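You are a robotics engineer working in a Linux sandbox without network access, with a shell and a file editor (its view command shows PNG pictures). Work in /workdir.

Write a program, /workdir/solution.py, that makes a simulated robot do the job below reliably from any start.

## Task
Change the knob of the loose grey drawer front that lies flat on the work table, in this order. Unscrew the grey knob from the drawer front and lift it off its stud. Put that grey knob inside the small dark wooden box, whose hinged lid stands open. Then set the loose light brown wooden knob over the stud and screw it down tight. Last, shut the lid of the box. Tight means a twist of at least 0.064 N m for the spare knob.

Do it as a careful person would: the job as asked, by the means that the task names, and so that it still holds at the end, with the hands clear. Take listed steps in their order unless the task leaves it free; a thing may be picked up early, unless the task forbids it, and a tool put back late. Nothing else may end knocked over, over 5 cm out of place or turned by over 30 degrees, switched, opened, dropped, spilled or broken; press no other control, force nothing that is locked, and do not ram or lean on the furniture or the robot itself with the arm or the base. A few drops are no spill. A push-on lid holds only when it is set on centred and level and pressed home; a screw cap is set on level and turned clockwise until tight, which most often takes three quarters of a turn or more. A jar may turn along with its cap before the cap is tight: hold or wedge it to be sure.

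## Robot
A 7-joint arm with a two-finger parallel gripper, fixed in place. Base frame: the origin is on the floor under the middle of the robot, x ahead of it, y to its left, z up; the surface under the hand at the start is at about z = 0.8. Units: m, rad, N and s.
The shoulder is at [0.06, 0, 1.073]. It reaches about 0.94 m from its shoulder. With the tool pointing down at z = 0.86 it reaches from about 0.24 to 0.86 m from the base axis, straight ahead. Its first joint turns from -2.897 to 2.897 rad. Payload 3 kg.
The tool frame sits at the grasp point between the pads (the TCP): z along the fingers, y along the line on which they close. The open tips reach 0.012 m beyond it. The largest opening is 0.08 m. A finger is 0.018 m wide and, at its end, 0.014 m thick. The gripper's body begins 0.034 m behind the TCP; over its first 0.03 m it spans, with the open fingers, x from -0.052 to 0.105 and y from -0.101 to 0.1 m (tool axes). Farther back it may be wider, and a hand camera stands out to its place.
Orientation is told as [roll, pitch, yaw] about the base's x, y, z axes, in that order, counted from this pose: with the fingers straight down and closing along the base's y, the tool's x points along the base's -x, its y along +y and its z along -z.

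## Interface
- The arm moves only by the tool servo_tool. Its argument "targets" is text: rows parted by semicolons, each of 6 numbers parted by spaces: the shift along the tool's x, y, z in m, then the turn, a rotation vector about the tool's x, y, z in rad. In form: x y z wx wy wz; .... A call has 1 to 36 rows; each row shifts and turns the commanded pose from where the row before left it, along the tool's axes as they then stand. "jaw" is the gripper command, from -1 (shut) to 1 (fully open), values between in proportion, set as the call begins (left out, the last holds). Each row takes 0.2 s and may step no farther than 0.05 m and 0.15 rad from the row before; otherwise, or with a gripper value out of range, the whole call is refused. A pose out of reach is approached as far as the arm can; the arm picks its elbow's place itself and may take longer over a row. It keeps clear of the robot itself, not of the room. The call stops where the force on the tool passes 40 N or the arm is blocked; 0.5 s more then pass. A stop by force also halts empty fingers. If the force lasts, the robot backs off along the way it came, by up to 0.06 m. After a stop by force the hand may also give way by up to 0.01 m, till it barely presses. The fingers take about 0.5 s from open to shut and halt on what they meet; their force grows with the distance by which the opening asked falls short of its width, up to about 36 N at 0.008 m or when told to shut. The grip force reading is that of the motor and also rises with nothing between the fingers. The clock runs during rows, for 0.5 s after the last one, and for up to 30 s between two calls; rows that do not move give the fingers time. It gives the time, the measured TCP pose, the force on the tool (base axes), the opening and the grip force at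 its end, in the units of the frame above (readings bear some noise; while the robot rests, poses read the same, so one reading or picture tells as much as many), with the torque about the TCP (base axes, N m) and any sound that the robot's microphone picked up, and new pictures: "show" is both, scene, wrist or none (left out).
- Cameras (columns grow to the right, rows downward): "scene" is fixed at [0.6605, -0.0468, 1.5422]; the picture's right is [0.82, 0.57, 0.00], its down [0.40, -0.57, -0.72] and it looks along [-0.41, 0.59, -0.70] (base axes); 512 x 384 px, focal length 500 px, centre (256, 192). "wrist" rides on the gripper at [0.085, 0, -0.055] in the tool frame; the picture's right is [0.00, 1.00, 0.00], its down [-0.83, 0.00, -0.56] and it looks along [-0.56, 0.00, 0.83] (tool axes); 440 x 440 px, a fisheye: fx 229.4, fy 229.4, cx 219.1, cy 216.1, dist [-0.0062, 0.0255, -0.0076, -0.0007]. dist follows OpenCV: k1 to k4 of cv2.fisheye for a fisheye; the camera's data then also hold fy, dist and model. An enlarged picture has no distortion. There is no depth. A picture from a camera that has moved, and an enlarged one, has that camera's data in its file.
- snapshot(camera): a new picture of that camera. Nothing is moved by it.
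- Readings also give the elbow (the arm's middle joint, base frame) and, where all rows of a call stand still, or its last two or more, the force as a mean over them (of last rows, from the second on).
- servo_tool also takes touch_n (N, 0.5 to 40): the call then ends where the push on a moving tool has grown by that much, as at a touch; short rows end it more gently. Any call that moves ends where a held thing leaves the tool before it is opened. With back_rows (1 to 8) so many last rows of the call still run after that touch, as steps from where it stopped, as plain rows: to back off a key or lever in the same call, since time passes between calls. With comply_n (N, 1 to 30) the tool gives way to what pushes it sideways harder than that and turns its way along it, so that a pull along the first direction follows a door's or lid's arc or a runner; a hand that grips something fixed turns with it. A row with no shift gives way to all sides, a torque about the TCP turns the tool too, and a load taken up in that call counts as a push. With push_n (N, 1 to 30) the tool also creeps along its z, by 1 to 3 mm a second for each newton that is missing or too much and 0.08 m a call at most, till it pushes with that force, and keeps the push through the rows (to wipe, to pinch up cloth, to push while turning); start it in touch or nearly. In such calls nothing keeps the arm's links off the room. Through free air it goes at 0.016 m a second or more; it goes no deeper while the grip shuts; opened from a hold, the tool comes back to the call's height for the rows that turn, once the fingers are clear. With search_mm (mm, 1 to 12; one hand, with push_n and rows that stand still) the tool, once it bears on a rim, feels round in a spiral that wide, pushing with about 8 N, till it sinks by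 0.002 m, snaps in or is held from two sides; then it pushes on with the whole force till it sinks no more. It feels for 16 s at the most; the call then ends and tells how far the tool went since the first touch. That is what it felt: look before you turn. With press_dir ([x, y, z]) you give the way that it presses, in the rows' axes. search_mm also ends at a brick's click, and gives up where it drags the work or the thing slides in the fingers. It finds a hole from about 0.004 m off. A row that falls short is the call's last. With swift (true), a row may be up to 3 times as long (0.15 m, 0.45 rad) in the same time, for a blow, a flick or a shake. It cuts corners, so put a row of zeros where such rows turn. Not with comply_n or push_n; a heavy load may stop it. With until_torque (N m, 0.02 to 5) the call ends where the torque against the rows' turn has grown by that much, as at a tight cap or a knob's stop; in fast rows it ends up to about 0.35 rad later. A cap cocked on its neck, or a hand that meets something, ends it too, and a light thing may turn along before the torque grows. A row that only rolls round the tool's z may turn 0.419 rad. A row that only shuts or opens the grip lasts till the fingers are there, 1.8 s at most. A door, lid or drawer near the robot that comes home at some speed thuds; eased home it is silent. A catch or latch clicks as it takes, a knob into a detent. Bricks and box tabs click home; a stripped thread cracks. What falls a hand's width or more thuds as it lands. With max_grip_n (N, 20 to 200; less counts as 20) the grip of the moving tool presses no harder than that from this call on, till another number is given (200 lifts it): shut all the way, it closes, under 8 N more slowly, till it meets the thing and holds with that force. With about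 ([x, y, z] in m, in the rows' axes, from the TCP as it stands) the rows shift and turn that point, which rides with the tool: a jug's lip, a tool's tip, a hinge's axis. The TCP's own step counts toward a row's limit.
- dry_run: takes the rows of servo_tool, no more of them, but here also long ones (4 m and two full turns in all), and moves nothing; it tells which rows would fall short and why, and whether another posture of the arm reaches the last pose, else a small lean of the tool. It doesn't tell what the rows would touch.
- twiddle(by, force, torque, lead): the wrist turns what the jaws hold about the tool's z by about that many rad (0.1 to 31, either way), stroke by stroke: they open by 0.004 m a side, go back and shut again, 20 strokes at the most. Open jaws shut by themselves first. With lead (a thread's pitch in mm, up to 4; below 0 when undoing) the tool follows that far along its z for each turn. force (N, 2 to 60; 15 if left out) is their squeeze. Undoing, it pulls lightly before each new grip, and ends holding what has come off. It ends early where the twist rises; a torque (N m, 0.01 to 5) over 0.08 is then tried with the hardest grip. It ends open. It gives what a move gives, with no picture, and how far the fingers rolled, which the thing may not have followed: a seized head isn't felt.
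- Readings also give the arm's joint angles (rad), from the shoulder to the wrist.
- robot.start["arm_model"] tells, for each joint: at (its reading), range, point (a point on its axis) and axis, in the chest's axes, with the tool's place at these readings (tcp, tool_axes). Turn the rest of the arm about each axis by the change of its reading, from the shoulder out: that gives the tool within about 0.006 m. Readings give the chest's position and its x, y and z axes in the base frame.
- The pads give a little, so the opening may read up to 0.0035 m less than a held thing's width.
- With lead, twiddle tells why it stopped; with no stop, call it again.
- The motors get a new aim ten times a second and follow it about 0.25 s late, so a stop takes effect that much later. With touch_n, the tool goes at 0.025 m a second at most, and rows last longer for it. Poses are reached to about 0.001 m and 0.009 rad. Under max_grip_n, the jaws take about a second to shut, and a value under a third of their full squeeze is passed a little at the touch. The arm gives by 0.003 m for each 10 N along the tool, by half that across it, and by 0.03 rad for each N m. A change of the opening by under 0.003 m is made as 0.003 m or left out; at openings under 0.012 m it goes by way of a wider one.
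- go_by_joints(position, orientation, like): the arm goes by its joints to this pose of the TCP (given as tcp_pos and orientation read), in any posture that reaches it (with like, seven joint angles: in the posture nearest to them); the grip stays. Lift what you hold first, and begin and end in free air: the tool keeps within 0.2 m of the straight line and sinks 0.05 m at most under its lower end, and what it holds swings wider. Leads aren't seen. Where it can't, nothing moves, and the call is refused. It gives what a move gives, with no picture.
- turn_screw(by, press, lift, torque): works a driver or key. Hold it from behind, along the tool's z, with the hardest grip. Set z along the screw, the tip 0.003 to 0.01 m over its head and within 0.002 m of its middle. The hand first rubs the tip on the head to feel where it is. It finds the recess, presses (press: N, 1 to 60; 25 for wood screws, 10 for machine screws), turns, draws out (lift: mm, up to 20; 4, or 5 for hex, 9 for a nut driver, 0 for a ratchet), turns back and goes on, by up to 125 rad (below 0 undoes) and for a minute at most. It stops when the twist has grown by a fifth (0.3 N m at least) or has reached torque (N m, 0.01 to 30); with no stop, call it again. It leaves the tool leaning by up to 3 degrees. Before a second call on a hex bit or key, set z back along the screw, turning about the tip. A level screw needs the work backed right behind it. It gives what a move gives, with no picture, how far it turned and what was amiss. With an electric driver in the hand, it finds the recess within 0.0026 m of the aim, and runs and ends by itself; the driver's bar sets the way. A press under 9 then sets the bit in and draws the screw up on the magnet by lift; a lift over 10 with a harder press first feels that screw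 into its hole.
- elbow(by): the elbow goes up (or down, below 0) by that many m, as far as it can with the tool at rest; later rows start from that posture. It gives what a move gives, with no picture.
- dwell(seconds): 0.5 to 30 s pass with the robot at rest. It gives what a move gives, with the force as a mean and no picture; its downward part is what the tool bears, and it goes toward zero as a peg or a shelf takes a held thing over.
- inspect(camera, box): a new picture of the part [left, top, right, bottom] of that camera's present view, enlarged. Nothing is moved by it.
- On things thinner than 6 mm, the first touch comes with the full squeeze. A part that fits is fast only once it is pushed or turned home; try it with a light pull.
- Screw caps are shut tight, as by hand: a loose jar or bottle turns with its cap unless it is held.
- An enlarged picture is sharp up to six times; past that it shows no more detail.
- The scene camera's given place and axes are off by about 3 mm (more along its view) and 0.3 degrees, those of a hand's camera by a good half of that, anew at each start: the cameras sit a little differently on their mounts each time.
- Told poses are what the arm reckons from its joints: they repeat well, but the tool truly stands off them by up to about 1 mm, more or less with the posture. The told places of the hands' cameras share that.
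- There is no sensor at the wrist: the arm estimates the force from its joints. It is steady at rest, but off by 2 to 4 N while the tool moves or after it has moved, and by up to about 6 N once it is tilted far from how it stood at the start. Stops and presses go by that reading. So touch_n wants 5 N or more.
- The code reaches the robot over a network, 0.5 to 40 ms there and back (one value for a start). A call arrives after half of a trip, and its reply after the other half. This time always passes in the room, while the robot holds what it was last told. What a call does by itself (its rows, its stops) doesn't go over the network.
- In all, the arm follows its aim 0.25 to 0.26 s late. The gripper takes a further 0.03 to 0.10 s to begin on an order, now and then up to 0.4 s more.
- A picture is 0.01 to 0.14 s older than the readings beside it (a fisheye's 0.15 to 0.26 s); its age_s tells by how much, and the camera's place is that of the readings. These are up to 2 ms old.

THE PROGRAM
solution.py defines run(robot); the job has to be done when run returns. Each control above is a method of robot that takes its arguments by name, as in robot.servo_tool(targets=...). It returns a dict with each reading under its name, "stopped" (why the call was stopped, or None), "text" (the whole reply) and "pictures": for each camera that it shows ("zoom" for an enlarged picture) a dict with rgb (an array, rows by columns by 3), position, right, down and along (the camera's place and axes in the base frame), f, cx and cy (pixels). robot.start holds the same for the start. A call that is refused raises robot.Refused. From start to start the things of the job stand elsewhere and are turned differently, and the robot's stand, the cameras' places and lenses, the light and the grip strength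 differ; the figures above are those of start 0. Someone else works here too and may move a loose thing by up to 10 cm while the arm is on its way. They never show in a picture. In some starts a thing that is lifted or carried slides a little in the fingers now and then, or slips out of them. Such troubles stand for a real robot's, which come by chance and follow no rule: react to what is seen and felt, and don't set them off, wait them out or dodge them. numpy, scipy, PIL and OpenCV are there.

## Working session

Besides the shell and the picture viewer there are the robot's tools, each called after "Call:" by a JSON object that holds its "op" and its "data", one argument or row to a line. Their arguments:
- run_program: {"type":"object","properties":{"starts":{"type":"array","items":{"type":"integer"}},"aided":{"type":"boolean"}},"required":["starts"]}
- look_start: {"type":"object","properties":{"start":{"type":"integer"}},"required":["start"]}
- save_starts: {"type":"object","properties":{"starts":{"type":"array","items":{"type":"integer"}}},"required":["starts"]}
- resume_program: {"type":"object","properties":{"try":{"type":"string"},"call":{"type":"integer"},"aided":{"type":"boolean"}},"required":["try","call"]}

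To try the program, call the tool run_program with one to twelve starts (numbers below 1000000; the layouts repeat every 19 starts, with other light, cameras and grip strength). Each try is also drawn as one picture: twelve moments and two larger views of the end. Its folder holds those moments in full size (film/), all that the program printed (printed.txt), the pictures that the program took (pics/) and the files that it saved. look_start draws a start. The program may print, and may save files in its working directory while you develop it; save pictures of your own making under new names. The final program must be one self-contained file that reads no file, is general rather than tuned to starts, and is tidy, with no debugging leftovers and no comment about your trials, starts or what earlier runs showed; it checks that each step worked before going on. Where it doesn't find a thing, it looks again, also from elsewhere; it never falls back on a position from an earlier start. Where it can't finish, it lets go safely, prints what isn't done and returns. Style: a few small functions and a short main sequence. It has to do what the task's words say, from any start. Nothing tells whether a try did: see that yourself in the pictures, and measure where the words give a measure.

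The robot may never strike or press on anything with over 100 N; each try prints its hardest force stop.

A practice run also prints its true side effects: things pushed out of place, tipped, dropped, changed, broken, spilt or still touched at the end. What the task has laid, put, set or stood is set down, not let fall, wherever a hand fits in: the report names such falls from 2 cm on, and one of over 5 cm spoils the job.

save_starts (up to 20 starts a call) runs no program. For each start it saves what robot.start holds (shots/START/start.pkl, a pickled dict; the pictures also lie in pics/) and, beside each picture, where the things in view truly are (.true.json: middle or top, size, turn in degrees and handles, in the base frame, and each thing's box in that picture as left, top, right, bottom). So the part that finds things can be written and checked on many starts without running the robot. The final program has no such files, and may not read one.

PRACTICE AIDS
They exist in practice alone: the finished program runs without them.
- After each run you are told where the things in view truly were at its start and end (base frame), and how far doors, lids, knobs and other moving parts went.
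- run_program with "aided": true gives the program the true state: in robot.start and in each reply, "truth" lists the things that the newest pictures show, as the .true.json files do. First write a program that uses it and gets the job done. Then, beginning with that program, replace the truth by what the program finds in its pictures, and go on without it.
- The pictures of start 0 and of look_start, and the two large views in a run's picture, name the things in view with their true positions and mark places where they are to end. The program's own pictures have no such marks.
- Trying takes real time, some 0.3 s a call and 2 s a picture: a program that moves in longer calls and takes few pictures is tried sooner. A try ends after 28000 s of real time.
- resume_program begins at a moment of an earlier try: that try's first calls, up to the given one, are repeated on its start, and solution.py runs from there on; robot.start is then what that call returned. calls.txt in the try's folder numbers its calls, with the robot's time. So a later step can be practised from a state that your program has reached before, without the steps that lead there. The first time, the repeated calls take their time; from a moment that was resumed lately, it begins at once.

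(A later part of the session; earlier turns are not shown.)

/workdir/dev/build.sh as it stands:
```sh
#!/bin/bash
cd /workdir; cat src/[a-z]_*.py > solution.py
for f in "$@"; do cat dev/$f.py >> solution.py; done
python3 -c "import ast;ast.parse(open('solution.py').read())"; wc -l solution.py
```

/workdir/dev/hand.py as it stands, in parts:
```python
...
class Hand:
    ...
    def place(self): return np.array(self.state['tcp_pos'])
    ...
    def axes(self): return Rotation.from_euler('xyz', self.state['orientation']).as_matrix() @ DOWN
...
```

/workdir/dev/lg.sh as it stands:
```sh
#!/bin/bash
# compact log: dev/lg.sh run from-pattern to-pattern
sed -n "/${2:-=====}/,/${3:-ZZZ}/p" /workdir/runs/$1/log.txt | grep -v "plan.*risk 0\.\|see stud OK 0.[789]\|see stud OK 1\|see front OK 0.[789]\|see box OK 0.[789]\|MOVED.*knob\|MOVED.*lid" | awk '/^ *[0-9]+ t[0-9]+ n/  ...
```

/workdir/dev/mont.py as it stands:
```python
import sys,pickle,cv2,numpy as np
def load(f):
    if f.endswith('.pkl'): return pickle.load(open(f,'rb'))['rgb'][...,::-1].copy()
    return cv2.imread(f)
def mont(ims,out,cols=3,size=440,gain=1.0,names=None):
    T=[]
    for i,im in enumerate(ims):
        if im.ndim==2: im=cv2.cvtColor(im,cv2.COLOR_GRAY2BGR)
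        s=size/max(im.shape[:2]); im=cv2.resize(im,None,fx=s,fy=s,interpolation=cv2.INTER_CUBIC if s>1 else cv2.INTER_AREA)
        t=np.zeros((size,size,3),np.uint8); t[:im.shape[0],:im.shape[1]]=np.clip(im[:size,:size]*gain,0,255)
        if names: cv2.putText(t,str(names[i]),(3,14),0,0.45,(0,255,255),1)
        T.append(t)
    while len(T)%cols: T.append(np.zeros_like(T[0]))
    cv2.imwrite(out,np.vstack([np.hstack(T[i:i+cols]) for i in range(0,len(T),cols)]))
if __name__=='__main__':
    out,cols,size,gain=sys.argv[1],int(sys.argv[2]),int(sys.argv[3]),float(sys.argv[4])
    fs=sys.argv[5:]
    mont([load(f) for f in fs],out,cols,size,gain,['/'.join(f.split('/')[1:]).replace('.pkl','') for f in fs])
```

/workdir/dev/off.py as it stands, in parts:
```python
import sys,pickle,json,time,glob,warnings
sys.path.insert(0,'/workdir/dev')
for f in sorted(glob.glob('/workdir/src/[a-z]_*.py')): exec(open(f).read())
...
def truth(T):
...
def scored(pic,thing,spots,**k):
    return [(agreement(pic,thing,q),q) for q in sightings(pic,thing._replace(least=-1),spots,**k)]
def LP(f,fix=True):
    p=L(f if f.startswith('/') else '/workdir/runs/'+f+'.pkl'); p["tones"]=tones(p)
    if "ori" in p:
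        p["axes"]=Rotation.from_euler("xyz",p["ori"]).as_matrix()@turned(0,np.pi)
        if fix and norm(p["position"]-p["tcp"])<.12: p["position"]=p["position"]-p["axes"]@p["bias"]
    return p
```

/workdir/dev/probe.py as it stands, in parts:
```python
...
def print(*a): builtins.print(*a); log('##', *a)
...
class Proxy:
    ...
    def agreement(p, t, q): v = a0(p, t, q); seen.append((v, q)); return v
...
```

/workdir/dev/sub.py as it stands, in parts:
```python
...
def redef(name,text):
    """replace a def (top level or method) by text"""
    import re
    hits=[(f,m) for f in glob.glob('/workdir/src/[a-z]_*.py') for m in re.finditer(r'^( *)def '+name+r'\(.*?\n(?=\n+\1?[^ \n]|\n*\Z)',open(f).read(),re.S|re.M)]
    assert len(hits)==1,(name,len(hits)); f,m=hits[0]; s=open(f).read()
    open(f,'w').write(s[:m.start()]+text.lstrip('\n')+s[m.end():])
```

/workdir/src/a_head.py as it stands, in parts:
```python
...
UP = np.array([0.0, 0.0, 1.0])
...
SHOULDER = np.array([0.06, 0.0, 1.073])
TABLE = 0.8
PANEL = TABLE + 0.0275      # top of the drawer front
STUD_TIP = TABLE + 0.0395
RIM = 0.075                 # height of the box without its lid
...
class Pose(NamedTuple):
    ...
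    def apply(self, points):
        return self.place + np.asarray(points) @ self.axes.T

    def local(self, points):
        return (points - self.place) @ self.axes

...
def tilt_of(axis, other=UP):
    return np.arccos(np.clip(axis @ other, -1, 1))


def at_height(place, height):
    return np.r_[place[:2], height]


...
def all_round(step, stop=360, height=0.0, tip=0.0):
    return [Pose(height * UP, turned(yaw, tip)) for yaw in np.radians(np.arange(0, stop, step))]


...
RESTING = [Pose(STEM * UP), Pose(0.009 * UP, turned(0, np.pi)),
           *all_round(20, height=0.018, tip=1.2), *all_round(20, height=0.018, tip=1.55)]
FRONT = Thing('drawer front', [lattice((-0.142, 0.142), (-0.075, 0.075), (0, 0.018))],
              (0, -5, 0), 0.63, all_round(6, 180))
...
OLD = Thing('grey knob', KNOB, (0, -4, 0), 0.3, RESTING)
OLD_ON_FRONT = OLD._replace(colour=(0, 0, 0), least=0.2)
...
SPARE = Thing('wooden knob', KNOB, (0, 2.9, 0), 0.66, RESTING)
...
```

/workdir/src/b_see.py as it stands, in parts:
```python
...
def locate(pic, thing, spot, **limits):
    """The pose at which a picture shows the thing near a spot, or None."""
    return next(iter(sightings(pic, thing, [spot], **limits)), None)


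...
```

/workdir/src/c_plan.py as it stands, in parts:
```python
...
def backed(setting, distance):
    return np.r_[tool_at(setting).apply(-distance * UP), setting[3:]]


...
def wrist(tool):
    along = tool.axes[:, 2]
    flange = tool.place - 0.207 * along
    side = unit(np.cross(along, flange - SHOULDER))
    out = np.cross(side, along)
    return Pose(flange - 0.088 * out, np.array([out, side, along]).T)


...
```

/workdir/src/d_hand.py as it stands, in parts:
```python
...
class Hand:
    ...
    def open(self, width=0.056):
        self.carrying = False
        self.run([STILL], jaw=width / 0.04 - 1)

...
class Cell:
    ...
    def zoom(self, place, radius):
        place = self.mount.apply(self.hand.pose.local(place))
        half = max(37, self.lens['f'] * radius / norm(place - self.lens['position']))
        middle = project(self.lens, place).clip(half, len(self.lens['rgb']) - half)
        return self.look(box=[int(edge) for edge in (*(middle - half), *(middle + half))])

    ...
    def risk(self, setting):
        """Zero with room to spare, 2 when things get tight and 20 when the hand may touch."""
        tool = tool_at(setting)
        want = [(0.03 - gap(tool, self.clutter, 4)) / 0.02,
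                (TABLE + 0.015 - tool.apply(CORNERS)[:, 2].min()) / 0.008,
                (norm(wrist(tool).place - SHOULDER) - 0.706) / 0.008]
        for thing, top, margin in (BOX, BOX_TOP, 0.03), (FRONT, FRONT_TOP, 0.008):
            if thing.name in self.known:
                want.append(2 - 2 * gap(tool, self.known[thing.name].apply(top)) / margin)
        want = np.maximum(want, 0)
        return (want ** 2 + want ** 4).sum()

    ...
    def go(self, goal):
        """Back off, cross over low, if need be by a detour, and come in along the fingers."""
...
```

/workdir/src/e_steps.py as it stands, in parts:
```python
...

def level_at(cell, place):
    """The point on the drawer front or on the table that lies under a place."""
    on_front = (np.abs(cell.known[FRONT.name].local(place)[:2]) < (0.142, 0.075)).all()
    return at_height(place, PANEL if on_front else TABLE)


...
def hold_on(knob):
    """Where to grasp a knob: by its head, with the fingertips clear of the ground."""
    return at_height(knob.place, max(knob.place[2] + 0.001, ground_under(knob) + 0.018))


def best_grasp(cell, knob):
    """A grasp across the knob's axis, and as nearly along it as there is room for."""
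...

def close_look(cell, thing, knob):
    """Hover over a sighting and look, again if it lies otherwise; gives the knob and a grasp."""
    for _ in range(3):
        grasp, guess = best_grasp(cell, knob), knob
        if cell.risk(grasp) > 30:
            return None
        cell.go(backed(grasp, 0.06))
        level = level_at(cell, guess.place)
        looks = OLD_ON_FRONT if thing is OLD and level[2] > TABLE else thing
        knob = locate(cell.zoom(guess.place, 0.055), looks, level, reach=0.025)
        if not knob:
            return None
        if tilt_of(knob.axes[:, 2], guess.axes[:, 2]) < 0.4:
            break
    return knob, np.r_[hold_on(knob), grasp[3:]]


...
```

View /tmp/a.png

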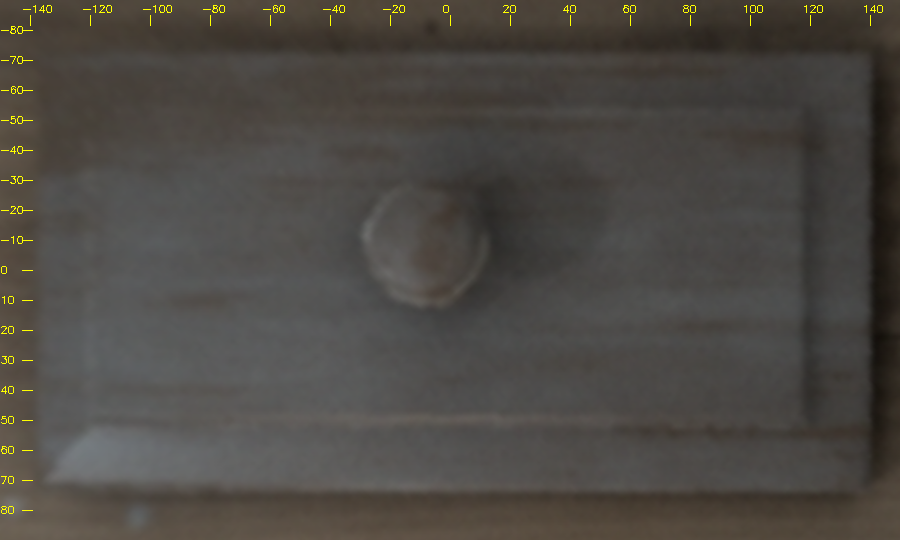

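```bash
cd /workdir; cat > /tmp/e.py <<'E'
import sys; sys.path.insert(0,'/workdir/dev'); from sub import *
sub("""PANEL = TABLE + 0.0275      # top of the drawer front
""","""LEDGE = TABLE + 0.0195      # round the drawer front's raised panel
PANEL = TABLE + 0.0275
""")
sub("""           *all_round(20, height=0.018, tip=1.2), *all_round(20, height=0.018, tip=1.55)]""",
"""           *all_round(20, height=0.018, tip=1.2), *all_round(20, height=0.018, tip=1.55),
           *all_round(45, height=0.013, tip=2.7)]""")
sub("""(norm(wrist(tool).place - SHOULDER) - 0.706) / 0.008]""","""(abs(norm(wrist(tool).place - SHOULDER) - 0.448) - 0.258) / 0.008]""")
redef('level_at','''def level_at(cell, place):
    """The point on the drawer front or on the table that lies under a place."""
    inset = ((0.142, 0.075) - np.abs(cell.known[FRONT.name].local(place)[:2])).min()
    return at_height(place, PANEL if inset > 0.022 else LEDGE if inset > 0 else TABLE)
''')
redef('close_look','''def knob_near(cell, thing, place):
    """The pose of the knob in a close view of a place, or None."""
    pic, level = cell.zoom(place, 0.055), level_at(cell, place)
    if thing is SPARE:
        return locate(pic, SPARE, level, reach=0.025)
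    knob = locate(pic, OLD_ON_FRONT if level[2] > TABLE else OLD, level, reach=0.025)
    return knob if knob and agreement(pic, SPARE, knob) < 0.5 else None


def close_look(cell, thing, knob):
    """Hover over a sighting and look, again if it lies otherwise; gives the knob and a grasp."""
    for seen_before in range(3):
        grasp, guess = best_grasp(cell, knob), knob
        if cell.risk(grasp) > 30:
            return None
        cell.go(backed(grasp, 0.06))
        knob = knob_near(cell, thing, guess.place)
        if not knob:
            return (guess, grasp) if seen_before else None
        if tilt_of(knob.axes[:, 2], guess.axes[:, 2]) < 0.4:
            break
    return knob, np.r_[hold_on(knob), grasp[3:]]
''')
E
python3 /tmp/e.py; cat > /tmp/t.py <<'E'
exec(open('/workdir/dev/off.py').read())
for f in ['018_start20/p%d'%n for n in (18,19,34,47,78)]:
    p=LP(f); o=truth(p['truth'])['spare']
    s=scored(p,OLD,[at_height(o.place,TABLE)],reach=.025); print(f,'spare seen as old %.2f, as spare %.2f'%(s[0][0],agreement(p,SPARE,s[0][1])))
for f in ['018_start26/p%d'%n for n in (16,21,22,27,34,35,40,41)]:
    p=LP(f); o=truth(p['truth'])['old']
    s=scored(p,OLD,[at_height(o.place,TABLE)],reach=.025); print(f,'old %.2f, as spare %.2f'%(s[0][0],agreement(p,SPARE,s[0][1])),round(np.degrees(tilt_of(s[0][1].axes[:,2]))))
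for n in (16,17,30,31,32,45,46,59,60,73):
    p=LP(f'018_start20/p{n}'); o=truth(p['truth'])['old']
    s=scored(p,OLD_ON_FRONT,[at_height(o.place,LEDGE)],reach=.025)
    print(n,'%.2f'%s[0][0],round(np.degrees(tilt_of(s[0][1].axes[:,2]))),(s[0][1].apply(-.0085*UP)-o.place+.0085*UP)*1000,'%.2f'%agreement(p,SPARE,s[0][1]))
E
python3 /tmp/t.py; dev/build.sh probe
```

```text
018_start20/p18 spare seen as old 0.27, as spare 0.91
018_start20/p19 spare seen as old 0.26, as spare 0.68
018_start20/p34 spare seen as old 0.28, as spare 0.91
018_start20/p47 spare seen as old 0.27, as spare 0.52
018_start20/p78 spare seen as old 0.28, as spare 0.91
018_start26/p16 old 0.73, as spare 0.24 180
018_start26/p21 old 0.55, as spare 0.21 69
018_start26/p22 old 0.60, as spare 0.20 69
018_start26/p27 old 0.68, as spare 0.22 180
018_start26/p34 old 0.68, as spare 0.19 69
018_start26/p35 old 0.54, as spare 0.10 69
018_start26/p40 old 0.60, as spare 0.15 69
018_start26/p41 old 0.68, as spare 0.21 69
16 0.32 155 [-0.41  2.8   1.18] 0.17
17 0.30 155 [-0.73 -1.9   1.18] 0.16
30 0.32 155 [0.85 0.87 1.18] 0.14
31 0.34 155 [0.75 1.17 1.18] 0.15
32 0.36 155 [0.47 1.14 1.18] 0.18
45 0.30 155 [-0.64  2.77  1.18] 0.15
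46 0.24 155 [ 1.8  -1.63  1.18] 0.07
59 0.29 155 [0.53 0.97 1.18] 0.16
60 0.28 155 [0.64 0.99 1.18] 0.15
73 0.29 155 [-0.84 -0.35  1.18] 0.10
1101 solution.py
```

```bash
cd /workdir; sed -i 's/agreement(pic, SPARE, knob) < 0.5 else/agreement(pic, SPARE, knob) < 0.38 else/' src/e_steps.py; dev/build.sh probe
```

```text
1101 solution.py
```

Call:
{"op": "run_program", "data": {
  "starts": [6,13,2,14,15,0],
  "aided": true
}}

```text
start 6: the program ran to its end; ended at 914 s after 538 calls; force stops 0; side effects: none; picture: runs/019_start6/film.png
truly, at the start (base frame, m): spare drawer front middle [0.251, 0.654, 0.82], turned 135.0 degrees; wooden knob middle [0.251, 0.654, 0.845], turned 135.0 degrees; keepsake box middle [0.528, 0.564, 0.837], turned 101.0 degrees; keepsake box lid middle [0.463, 0.552, 0.925], turned to 100.0 degrees (shut 0.0, open 100.0)
truly, at the end (base frame, m): spare drawer front middle [0.252, 0.649, 0.82], turned 137.0 degrees; wooden knob middle [0.539, 0.569, 0.825], turned -142.0 degrees; keepsake box middle [0.528, 0.566, 0.837], turned 101.0 degrees; keepsake box lid middle [0.528, 0.566, 0.882], turned to -0.0 degrees (shut 0.0, open 100.0); linen spray bottle trigger middle [0.495, 0.777, 0.98], turned to -0.0 degrees (shut 0.0, open 20.0); spare knob middle [0.252, 0.649, 0.845], turned 35.0 degrees; linen spray bottle middle [0.516, 0.799, 0.912], turned 45.0 degrees; wood chip middle [0.611, 0.435, 0.802], turned 150.0 degrees; surface cleaner bottle trigger middle [0.589, 0.844, 1.025], turned to -0.0 degrees (shut 0.0, open 20.0); paint brush middle [0.661, 0.633, 0.808], turned 133.0 degrees; sanding block middle [0.693, 0.424, 0.815], turned 140.0 degrees; wood chip middle [0.518, 0.303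, 0.802], turned 62.0 degrees; rinsing jar middle [0.711, 0.76, 0.867], turned 45.0 degrees; surface cleaner bottle middle [0.615, 0.87, 0.935], turned 45.0 degrees; lid middle [0.806, 0.665, 0.899], turned -45.0 degrees; cleaning sponge middle [0.29, 0.841, 0.816]
truly, parts that move: keepsake box lid turns from 0 (shut) to 100 (open) degrees: 100 at the start, -0 to 100 on the way, -0 at the end; linen spray bottle trigger turns from 0 (shut) to 20 (open) degrees: -0 at the start, -0 to -0 on the way, -0 at the end; desk fan vanes turns from 0 (shut) to 180 (open) degrees: 0 at the start, 0 to 0 on the way, 0 at the end; surface cleaner bottle trigger turns from 0 (shut) to 20 (open) degrees: -0 at the start, -0 to -0 on the way, -0 at the end; desk fan speed dial turns from 0 (shut) to 120 (open) degrees: 0 at the start, 0 to 0 on the way, 0 at the end
screw_on: the wooden knob has to be stood up first

start 13: the program ran to its end; ended at 942 s after 524 calls; force stops 0; side effects: none; picture: runs/019_start13/film.png
truly, at the start (base frame, m): spare drawer front middle [0.287, 0.619, 0.82], turned 135.0 degrees; wooden knob middle [0.287, 0.619, 0.845], turned 135.0 degrees; keepsake box middle [0.514, 0.469, 0.837], turned 67.0 degrees; keepsake box lid middle [0.453, 0.495, 0.925], turned to 100.0 degrees (shut 0.0, open 100.0); wood chip middle [0.553, 0.268, 0.802], turned 62.0 degrees; spare knob middle [0.474, 0.658, 0.817], turned 45.0 degrees; linen spray bottle trigger middle [0.53, 0.742, 0.98], turned to -0.0 degrees (shut 0.0, open 20.0)
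truly, at the end (base frame, m): spare drawer front middle [0.292, 0.619, 0.82], turned 126.0 degrees; wooden knob middle [0.527, 0.463, 0.825], turned -178.0 degrees; keepsake box middle [0.516, 0.468, 0.837], turned 67.0 degrees; keepsake box lid middle [0.516, 0.468, 0.882], turned to -0.0 degrees (shut 0.0, open 100.0); linen spray bottle trigger middle [0.53, 0.742, 0.98], turned to -0.0 degrees (shut 0.0, open 20.0); spare knob middle [0.292, 0.619, 0.845], turned 59.0 degrees; wood chip middle [0.647, 0.4, 0.802], turned 150.0 degrees; linen spray bottle middle [0.552, 0.764, 0.912], turned 45.0 degrees; wood chip middle [0.553, 0.268, 0.802], turned 62.0 degrees; paint brush middle [0.697, 0.597, 0.808], turned 133.0 degrees; sanding block middle [0.728, 0.389, 0.815], turned 140.0 degrees; cleaning sponge middle [0.325, 0.806, 0.816]; rinsing jar middle [0.746, 0.725, 0.867], turned 45.0 degrees; surface cleaner bottle middle [0.651, 0.834, 0.935], turned 45.0 degrees; desk fan vanes middle [0.441, 0.929, 1.065], turned to 0.0 degrees (shut 0.0, open 180.0)
truly, parts that move: keepsake box lid turns from 0 (shut) to 100 (open) degrees: 100 at the start, -0 to 100 on the way, -0 at the end; linen spray bottle trigger turns from 0 (shut) to 20 (open) degrees: -0 at the start, -0 to -0 on the way, -0 at the end; sander switch slides from 0 (shut) to 14 (open) mm: 0 at the start, 0 to 0 on the way, 0 at the end; surface cleaner bottle trigger turns from 0 (shut) to 20 (open) degrees: -0 at the start, -0 to -0 on the way, -0 at the end; desk fan vanes turns from 0 (shut) to 180 (open) degrees: 0 at the start, 0 to 0 on the way, 0 at the end; desk fan speed dial turns from 0 (shut) to 120 (open) degrees: 0 at the start, 0 to 0 on the way, 0 at the end
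screw_on: the wooden knob has to be stood up first

start 2: the program ran to its end; ended at 1839 s after 866 calls; force stops 0; side effects: none; picture: runs/019_start2/film.png
truly, at the start (base frame, m): spare drawer front middle [0.216, 0.619, 0.82], turned 135.0 degrees; wooden knob middle [0.216, 0.619, 0.845], turned 135.0 degrees; keepsake box middle [0.444, 0.496, 0.837], turned 172.0 degrees; keepsake box lid middle [0.435, 0.431, 0.925], turned to 100.0 degrees (shut 0.0, open 100.0); wood chip middle [0.482, 0.268, 0.802], turned 62.0 degrees; pine offcut middle [0.626, 0.202, 0.809], turned 135.0 degrees
truly, at the end (base frame, m): spare drawer front middle [0.223, 0.614, 0.82], turned 133.0 degrees; wooden knob middle [0.444, 0.51, 0.825], turned -72.0 degrees; keepsake box middle [0.442, 0.496, 0.837], turned 173.0 degrees; keepsake box lid middle [0.442, 0.497, 0.882], turned to -0.0 degrees (shut 0.0, open 100.0); surface cleaner bottle trigger middle [0.554, 0.808, 1.025], turned to -0.0 degrees (shut 0.0, open 20.0); linen spray bottle trigger middle [0.459, 0.742, 0.98], turned to -0.0 degrees (shut 0.0, open 20.0); linen spray bottle middle [0.481, 0.764, 0.912], turned 45.0 degrees; desk fan vanes middle [0.37, 0.929, 1.065], turned to 0.0 degrees (shut 0.0, open 180.0); lid middle [0.771, 0.629, 0.899], turned -45.0 degrees; surface cleaner bottle middle [0.58, 0.834, 0.935], turned 45.0 degrees; rinsing jar middle [0.675, 0.725, 0.867], turned 45.0 degrees
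truly, parts that move: keepsake box lid turns from 0 (shut) to 100 (open) degrees: 100 at the start, -0 to 100 on the way, -0 at the end; desk fan vanes turns from 0 (shut) to 180 (open) degrees: 0 at the start, 0 to 0 on the way, 0 at the end; linen spray bottle trigger turns from 0 (shut) to 20 (open) degrees: -0 at the start, -0 to -0 on the way, -0 at the end; surface cleaner bottle trigger turns from 0 (shut) to 20 (open) degrees: -0 at the start, -0 to -0 on the way, -0 at the end; desk fan speed dial turns from 0 (shut) to 120 (open) degrees: 0 at the start, 0 to 0 on the way, 0 at the end; sander switch slides from 0 (shut) to 14 (open) mm: 0 at the start, 0 to 0 on the way, 0 at the end
screw_on: the wooden knob is not down on the drawer front
screw_on: the wooden knob is not down on the drawer front
screw_on: the wooden knob is not down on the drawer front
shut_lid: the lid is still open
shut_lid: the box is not to be seen
shut_lid: the box is not to be seen
shut_lid: the box is not to be seen
shut_lid: the box is not to be seen
shut_lid: the box is not to be seen
shut_lid: the box is not to be seen
shut_lid: the box is not to be seen
shut_lid: the box is not to be seen
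shut_lid: the box is not to be seen
shut_lid: the box is not to be seen
shut_lid: the box is not to be seen
Not done: shut_lid

start 14: the program ran to its end; ended at 1068 s after 600 calls; force stops 0; side effects: none; picture: runs/019_start14/film.png
truly, at the start (base frame, m): spare drawer front middle [0.287, 0.619, 0.82], turned 135.0 degrees; wooden knob middle [0.287, 0.619, 0.845], turned 135.0 degrees; keepsake box middle [0.51, 0.462, 0.837], turned -25.0 degrees; keepsake box lid middle [0.538, 0.522, 0.925], turned to 100.0 degrees (shut 0.0, open 100.0)
truly, at the end (base frame, m): spare drawer front middle [0.288, 0.627, 0.82], turned 133.0 degrees; wooden knob middle [0.501, 0.449, 0.823], turned -147.0 degrees; keepsake box middle [0.509, 0.458, 0.837], turned -25.0 degrees; keepsake box lid middle [0.509, 0.458, 0.882], turned to -0.0 degrees (shut 0.0, open 100.0); linen spray bottle trigger middle [0.53, 0.742, 0.98], turned to -0.0 degrees (shut 0.0, open 20.0); linen spray bottle middle [0.552, 0.764, 0.912], turned 45.0 degrees; paint brush middle [0.697, 0.597, 0.808], turned 133.0 degrees; wood chip middle [0.647, 0.4, 0.802], turned 150.0 degrees; sanding block middle [0.728, 0.389, 0.815], turned 140.0 degrees; spare knob middle [0.288, 0.627, 0.845], turned 173.0 degrees; rinsing jar middle [0.746, 0.725, 0.867], turned 45.0 degrees; lid middle [0.842, 0.629, 0.899], turned -45.0 degrees; wood chip middle [0.553, 0.268, 0.802], turned 62.0 degrees; surface cleaner bottle middle [0.651, 0.834, 0.935], turned 45.0 degrees; paint jar middle [0.842, 0.629, 0.851], turned -45.0 degrees; desk fan vanes middle [0.441, 0.929, 1.065], turned to 0.0 degrees (shut 0.0, open 180.0)
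truly, parts that move: keepsake box lid turns from 0 (shut) to 100 (open) degrees: 100 at the start, -0 to 100 on the way, -0 at the end; linen spray bottle trigger turns from 0 (shut) to 20 (open) degrees: -0 at the start, -0 to -0 on the way, -0 at the end; sander switch slides from 0 (shut) to 14 (open) mm: 0 at the start, 0 to 0 on the way, 0 at the end; surface cleaner bottle trigger turns from 0 (shut) to 20 (open) degrees: -0 at the start, -0 to -0 on the way, -0 at the end; desk fan vanes turns from 0 (shut) to 180 (open) degrees: 0 at the start, 0 to 0 on the way, 0 at the end; desk fan speed dial turns from 0 (shut) to 120 (open) degrees: 0 at the start, 0 to 0 on the way, 0 at the end
unscrew: stopped in row 5: the held thing left the tool; the commanded pose is now the measured one
stow: stopped in row 27: the held thing left the tool; the commanded pose is now the measured one
shut_lid: stopped in row 23: the held thing left the tool; the commanded pose is now the measured one

start 15: the program ran to its end; ended at 1017 s after 574 calls; force stops 0; side effects: none; picture: runs/019_start15/film.png
truly, at the start (base frame, m): spare drawer front middle [0.251, 0.583, 0.82], turned 135.0 degrees; wooden knob middle [0.251, 0.583, 0.845], turned 135.0 degrees; keepsake box middle [0.475, 0.475, 0.837], turned -119.0 degrees; keepsake box lid middle [0.533, 0.443, 0.925], turned to 100.0 degrees (shut 0.0, open 100.0); linen spray bottle trigger middle [0.495, 0.707, 0.98], turned to -0.0 degrees (shut 0.0, open 20.0); spare knob middle [0.439, 0.622, 0.817], turned 45.0 degrees
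truly, at the end (base frame, m): spare drawer front middle [0.253, 0.59, 0.82], turned 134.0 degrees; wooden knob middle [0.462, 0.481, 0.825], turned 1.0 degrees; keepsake box middle [0.474, 0.475, 0.837], turned -118.0 degrees; keepsake box lid middle [0.474, 0.476, 0.882], turned to -0.0 degrees (shut 0.0, open 100.0); linen spray bottle trigger middle [0.495, 0.707, 0.98], turned to -0.0 degrees (shut 0.0, open 20.0); sanding block middle [0.693, 0.353, 0.815], turned 140.0 degrees; paint brush middle [0.661, 0.562, 0.808], turned 133.0 degrees; wood chip middle [0.518, 0.232, 0.802], turned 62.0 degrees; linen spray bottle middle [0.516, 0.728, 0.912], turned 45.0 degrees; surface cleaner bottle trigger middle [0.589, 0.773, 1.025], turned to -0.0 degrees (shut 0.0, open 20.0); lid middle [0.806, 0.594, 0.899], turned -45.0 degrees; rinsing jar middle [0.711, 0.689, 0.867], turned 45.0 degrees; paint jar middle [0.806, 0.594, 0.851], turned -45.0 degrees; sander switch middle [0.8, 0.237, 0.879], slid to 0.0 (shut 0.0, open 0.014); spare knob middle [0.253, 0.59, 0.845], turned 40.0 degrees; pine offcut middle [0.661, 0.166, 0.809], turned 135.0 degrees
truly, parts that move: keepsake box lid turns from 0 (shut) to 100 (open) degrees: 100 at the start, -0 to 100 on the way, -0 at the end; linen spray bottle trigger turns from 0 (shut) to 20 (open) degrees: -0 at the start, -0 to -0 on the way, -0 at the end; desk fan vanes turns from 0 (shut) to 180 (open) degrees: 0 at the start, 0 to 0 on the way, 0 at the end; surface cleaner bottle trigger turns from 0 (shut) to 20 (open) degrees: -0 at the start, -0 to -0 on the way, -0 at the end; desk fan speed dial turns from 0 (shut) to 120 (open) degrees: 0 at the start, 0 to 0 on the way, 0 at the end; sander switch slides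 from 0 (shut) to 14 (open) mm: 0 at the start, 0 to 0 on the way, 0 at the end
screw_on: the wooden knob has to be stood up first
screw_on: the wooden knob is not down on the drawer front

start 0: the program ran to its end; ended at 981 s after 601 calls; force stops 0; side effects: none; picture: runs/019_start0/film.png
truly, at the start (base frame, m): spare drawer front middle [0.251, 0.583, 0.82], turned 135.0 degrees; wooden knob middle [0.251, 0.583, 0.845], turned 135.0 degrees; keepsake box middle [0.518, 0.392, 0.837], turned 55.0 degrees; keepsake box lid middle [0.464, 0.43, 0.925], turned to 100.0 degrees (shut 0.0, open 100.0); linen spray bottle trigger middle [0.495, 0.707, 0.98], turned to -0.0 degrees (shut 0.0, open 20.0)
truly, at the end (base frame, m): spare drawer front middle [0.248, 0.575, 0.82], turned 122.0 degrees; wooden knob middle [0.523, 0.38, 0.825], turned 172.0 degrees; keepsake box middle [0.517, 0.389, 0.837], turned 55.0 degrees; keepsake box lid middle [0.518, 0.389, 0.882], turned to -0.0 degrees (shut 0.0, open 100.0); linen spray bottle trigger middle [0.495, 0.707, 0.98], turned to -0.0 degrees (shut 0.0, open 20.0); wood chip middle [0.611, 0.364, 0.802], turned 150.0 degrees; wood chip middle [0.518, 0.232, 0.802], turned 62.0 degrees; spare knob middle [0.248, 0.575, 0.845], turned 95.0 degrees; sanding block middle [0.693, 0.353, 0.815], turned 140.0 degrees; paint brush middle [0.661, 0.562, 0.808], turned 133.0 degrees; linen spray bottle middle [0.516, 0.728, 0.912], turned 45.0 degrees; surface cleaner bottle trigger middle [0.589, 0.773, 1.025], turned to -0.0 degrees (shut 0.0, open 20.0); pine offcut middle [0.661, 0.166, 0.809], turned 135.0 degrees; rinsing jar middle [0.711, 0.689, 0.867], turned 45.0 degrees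; surface cleaner bottle middle [0.615, 0.799, 0.935], turned 45.0 degrees; paint jar middle [0.806, 0.594, 0.851], turned -45.0 degrees
truly, parts that move: keepsake box lid turns from 0 (shut) to 100 (open) degrees: 100 at the start, -0 to 100 on the way, -0 at the end; linen spray bottle trigger turns from 0 (shut) to 20 (open) degrees: -0 at the start, -0 to -0 on the way, -0 at the end; desk fan vanes turns from 0 (shut) to 180 (open) degrees: 0 at the start, 0 to 0 on the way, 0 at the end; surface cleaner bottle trigger turns from 0 (shut) to 20 (open) degrees: -0 at the start, -0 to -0 on the way, -0 at the end; sander switch slides from 0 (shut) to 14 (open) mm: 0 at the start, 0 to 0 on the way, 0 at the end; desk fan speed dial turns from 0 (shut) to 120 (open) degrees: 0 at the start, 0 to 0 on the way, 0 at the end
```

```bash
cd /workdir; dev/lg.sh 019_start2 '===== calibrate' 'ZZZ' 120 | head -75; grep -h twist runs/019*/log.txt | tr -d ' \n' | sed 's/twist/ /g'
```

```text
===== calibrate bias [0. 0. 0.]
p17 stud OK 0.61/0.00 err 0.9 -2.4 0.0
===== screw_on bias [ 0.65 0.85 -2.62]
p24 spare OK 0.79/0.40 err 0.7 0.1 0.5 tilt 0/0
p25 spare OK 0.90/0.00 err 1.4 -1.2 0.5 tilt 0/0
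p27 held OK 0.83/0.00 err 1.7 -1.3 -0.0 tilt 0/0
p28 held OK 0.80/0.00 err 1.6 -0.7 -0.0 tilt 0/0
p29 spare OK 1.01/0.00 err 1.7 -1.0 -0.3 tilt 0/0
 twist 0.22
p30 spare OK 0.97/0.00 err 1.2 -0.3 -0.2 tilt 0/0
## screw_on: the wooden knob is not down on the drawer front
p32 stud NONE 0.14/0.00 err -9.9 -1.9 0.0
p33 spare OK 1.01/0.00 err 1.0 -0.9 -0.6 tilt 0/0
 twist 0.07
 twist 0.05
 twist 0.22
p34 spare OK 1.02/0.00 err 1.7 -1.1 0.3 tilt 0/0
## screw_on: the wooden knob is not down on the drawer front
p36 stud NONE 0.32/0.00 err 5.5 -12.7 0.0
p37 spare OK 1.00/0.00 err 1.2 -0.9 0.1 tilt 0/0
 twist 0.20
p38 spare OK 1.01/0.00 err 1.5 -0.8 0.3 tilt 0/0
## screw_on: the wooden knob is not down on the drawer front
p40 stud NONE 0.30/0.00 err 2.2 -6.8 0.0
p41 spare OK 1.01/0.00 err 1.4 -0.9 -0.5 tilt 0/0
 twist 0.16
 twist 0.11
 twist 0.04
 twist 0.15
 twist 0.24
p42 spare OK 0.95/0.00 err 1.2 -1.2 -0.8 tilt 0/0
===== shut_lid bias [ 0.65 0.85 -2.62]
p45 inbox OK 0.75/0.00 err 0.3 -1.3 0.5 tilt 0/0
## shut_lid: the lid is still open
p48 box NONE 0.31/0.30 err 28.0 -26.1 0.0
p49 box NONE 0.47/0.38 err -3.1 -7.6 0.0
p50 box NONE 0.33/0.31 err -42.5 -26.0 0.0
p51 box NONE 0.42/0.35 err -1.9 8.3 0.0
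p52 box NONE 0.40/0.39 err 6.1 -5.7 0.0
p53 box NONE 0.38/0.38 err -160.9 305.1 0.0
p54 box NONE 0.34/0.25 err 388.8 -194.5 0.0
p55 box NONE 0.40/0.33 err -160.3 326.7 0.0
## shut_lid: the box is not to be seen
p57 box NONE 0.31/0.28 err 25.9 -27.8 0.0
p58 box NONE 0.48/0.42 err -3.2 -6.8 0.0
p59 box NONE 0.34/0.32 err -0.5 -5.4 0.0
p60 box NONE 0.41/0.36 err -0.1 6.7 0.0
p61 box NONE 0.40/0.38 err 6.2 -5.0 0.0
p62 box NONE 0.39/0.36 err -166.6 296.7 0.0
p63 box NONE 0.29/0.27 err 388.7 -196.6 0.0
p64 box NONE 0.37/0.29 err -161.3 324.7 0.0
## shut_lid: the box is not to be seen
p66 box NONE 0.29/0.29 err 26.7 -28.2 0.0
p67 box NONE 0.47/0.37 err -2.4 -0.7 0.0
p68 box NONE 0.33/0.33 err -37.3 -20.4 0.0
p69 box NONE 0.38/0.37 err 0.3 5.7 0.0
p70 box NONE 0.40/0.39 err 4.9 -5.0 0.0
p71 box NONE 0.38/0.36 err -160.8 303.4 0.0
p72 box NONE 0.30/0.26 err 387.5 -196.1 0.0
p73 box NONE 0.40/0.33 err -160.4 323.3 0.0
## shut_lid: the box is not to be seen
p75 box NONE 0.30/0.28 err 28.2 -26.2 0.0
p76 box NONE 0.46/0.39 err -2.0 -0.5 0.0
p77 box NONE 0.33/0.29 err -38.2 -14.8 0.0
p78 box NONE 0.42/0.35 err 1.3 2.6 0.0
p79 box NONE 0.40/0.36 err 5.2 -6.2 0.0
p80 box NONE 0.38/0.36 err -160.7 303.9 0.0
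p81 box NONE 0.30/0.25 err 388.5 -196.0 0.0
p82 box NONE 0.36/0.32 err -163.5 325.3 0.0
## shut_lid: the box is not to be seen
p84 box NONE 0.30/0.30 err -47.3 -40.8 0.0
p85 box NONE 0.46/0.42 err -2.8 -8.0 0.0
p86 box NONE 0.34/0.30 err -0.9 -15.8 0.0
p87 box NONE 0.39/0.36 err -0.0 5.5 0.0
p88 box NONE 0.42/0.37 err 4.6 -6.1 0.0
 0.03 0.07 -0.01 0.04 0.05 0.03 0.16 0.12 0.15 0.15 0.10 0.10 0.11 0.12 0.25 -0.07 -0.08 0.09 0.02 0.08 0.11 0.23 0.02 -0.04 -0.06 -0.09 -0.02 0.13 -0.04 0.08 0.05 0.16 0.06 0.01 -0.07 0.25 0.13 0.10 0.07 0.04 0.18 0.22 0.07 0.05 0.22 0.20 0.16 0.11 0.04 0.15 0.24 0.10 0.03 0.14 0.06 0.11 0.18
```

```bash
cd /workdir; for s in 6 13 14 15 0; do echo "--- $s"; dev/lg.sh 019_start$s '===== screw_on' '===== shut_lid' 110 | head -24; done
```

```text
--- 6
===== screw_on bias [ 0.24 -1.16 -2.66]
p24 spare OK 0.79/0.41 err -1.6 -1.6 0.5 tilt 0/0
p25 spare OK 0.89/0.00 err 0.2 -1.2 0.5 tilt 0/0
## screw_on: the wooden knob has to be stood up first
p28 spare OK 0.88/0.80 err 0.3 -0.9 0.0 tilt 0/0
p29 spare OK 0.96/0.00 err 0.2 -1.0 0.0 tilt 0/0
p31 held OK 0.79/0.00 err -0.3 -1.2 -0.0 tilt 1/0
p32 held OK 0.79/0.00 err -0.5 -1.4 -0.0 tilt 0/0
p33 held OK 0.80/0.00 err 0.1 -1.1 -0.0 tilt 1/1
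p34 held OK 0.79/0.00 err -0.2 -1.6 -0.0 tilt 1/0
p35 spare OK 0.97/0.00 err -0.3 -1.3 -1.0 tilt 0/0
 twist 0.10
 twist 0.03
 twist 0.14
 twist 0.06
 twist 0.11
 twist 0.18
p36 spare OK 1.00/0.00 err -0.8 -1.2 -0.6 tilt 0/0
===== shut_lid bias [ 0.24 -1.16 -2.66]
--- 13
===== screw_on bias [-1.76 0.25 1.36]
p24 spare OK 0.84/0.38 err 0.7 1.4 0.5 tilt 0/0
p25 spare OK 0.89/0.00 err 0.8 0.3 0.5 tilt 0/0
## screw_on: the wooden knob has to be stood up first
p26 front OK 0.69/0.44 err 0.7 1.8 0.0
p28 spare OK 0.85/0.80 err 2.0 1.8 0.0 tilt 0/0
p29 spare OK 0.96/0.00 err 1.3 -0.0 0.0 tilt 0/0
p31 held OK 0.76/0.00 err 1.1 0.1 -0.0 tilt 1/0
p32 held OK 0.76/0.00 err 0.4 0.3 -0.0 tilt 0/0
p33 spare OK 0.94/0.00 err 0.8 -0.5 -0.7 tilt 0/0
 twist -0.07
 twist -0.08
 twist 0.09
 twist 0.02
 twist 0.08
 twist 0.11
 twist 0.23
p34 spare OK 0.97/0.00 err 0.8 -0.5 -0.6 tilt 0/0
===== shut_lid bias [-1.76 0.25 1.36]
--- 14
===== screw_on bias [ 0.4 0.56 -1.43]
p35 spare OK 0.80/0.42 err 2.3 2.4 0.5 tilt 0/0
p36 spare OK 0.87/0.00 err 2.3 1.0 0.5 tilt 0/0
p38 held OK 0.80/0.00 err 0.9 1.3 -0.0 tilt 1/0
p39 held OK 0.78/0.00 err 0.7 1.3 -0.0 tilt 1/0
p40 spare OK 1.00/0.00 err 1.2 0.8 -0.1 tilt 0/0
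 twist 0.02
 twist -0.04
 twist -0.06
 twist -0.09
 twist -0.02
 twist 0.13
 twist -0.04
 twist 0.08
 twist 0.05
 twist 0.16
p41 spare OK 0.97/0.00 err 1.3 1.6 1.3 tilt 0/0
===== shut_lid bias [ 0.4 0.56 -1.43]
--- 15
===== screw_on bias [ 0.49 -0.41 -0.8 ]
p24 spare OK 0.81/0.63 err 2.9 1.4 0.5 tilt 0/0
p25 spare OK 0.88/0.00 err 2.4 1.2 0.5 tilt 0/0
## screw_on: the wooden knob has to be stood up first
p28 spare OK 0.89/0.80 err 3.2 3.3 0.0 tilt 0/0
p29 spare OK 0.98/0.00 err 1.9 1.0 0.0 tilt 0/0
p31 held OK 0.81/0.00 err 2.0 1.1 -0.0 tilt 1/0
p32 held OK 0.81/0.00 err 2.2 1.7 -0.0 tilt 1/0
p33 spare OK 0.99/0.00 err 0.8 1.3 -1.4 tilt 0/0
 twist 0.06
 twist 0.01
 twist -0.07
 twist 0.25
p34 spare OK 1.00/0.00 err 1.3 1.3 -0.1 tilt 0/0
## screw_on: the wooden knob is not down on the drawer front
p36 stud NONE 0.41/0.00 err 4.1 -4.0 0.0
p37 spare OK 0.97/0.00 err 0.8 0.6 -1.1 tilt 0/0
 twist 0.13
 twist 0.10
 twist 0.07
 twist 0.04
 twist 0.18
p38 spare OK 1.00/0.00 err 1.6 1.6 -1.1 tilt 0/0
===== shut_lid bias [ 0.49 -0.41 -0.8 ]
--- 0
===== screw_on bias [-3.49 1.94 -0.4 ]
p24 spare OK 0.79/0.69 err -1.2 1.1 0.5 tilt 0/0
p25 spare OK 0.90/0.00 err -0.8 -1.6 0.5 tilt 0/0
p27 held OK 0.72/0.00 err -0.6 -1.0 -0.0 tilt 1/1
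p28 held OK 0.75/0.00 err -0.8 -1.2 -0.0 tilt 0/0
p29 spare OK 0.98/0.00 err -0.4 -1.6 -1.1 tilt 0/0
 twist 0.03
 twist 0.07
 twist -0.01
 twist 0.04
 twist 0.05
 twist 0.03
 twist 0.16
 twist 0.12
 twist 0.15
 twist 0.15
 twist 0.10
 twist 0.10
 twist 0.11
 twist 0.12
 twist 0.25
 MOVED spare drawer front [0.252, 0.582, 0.82] 135.0 -> [0.248, 0.575, 0.82] 122.0 0 None
p30 spare OK 0.99/0.00 err -0.8 -1.2 -0.5 tilt 0/0
===== shut_lid bias [-3.49 1.94 -0.4 ]
```

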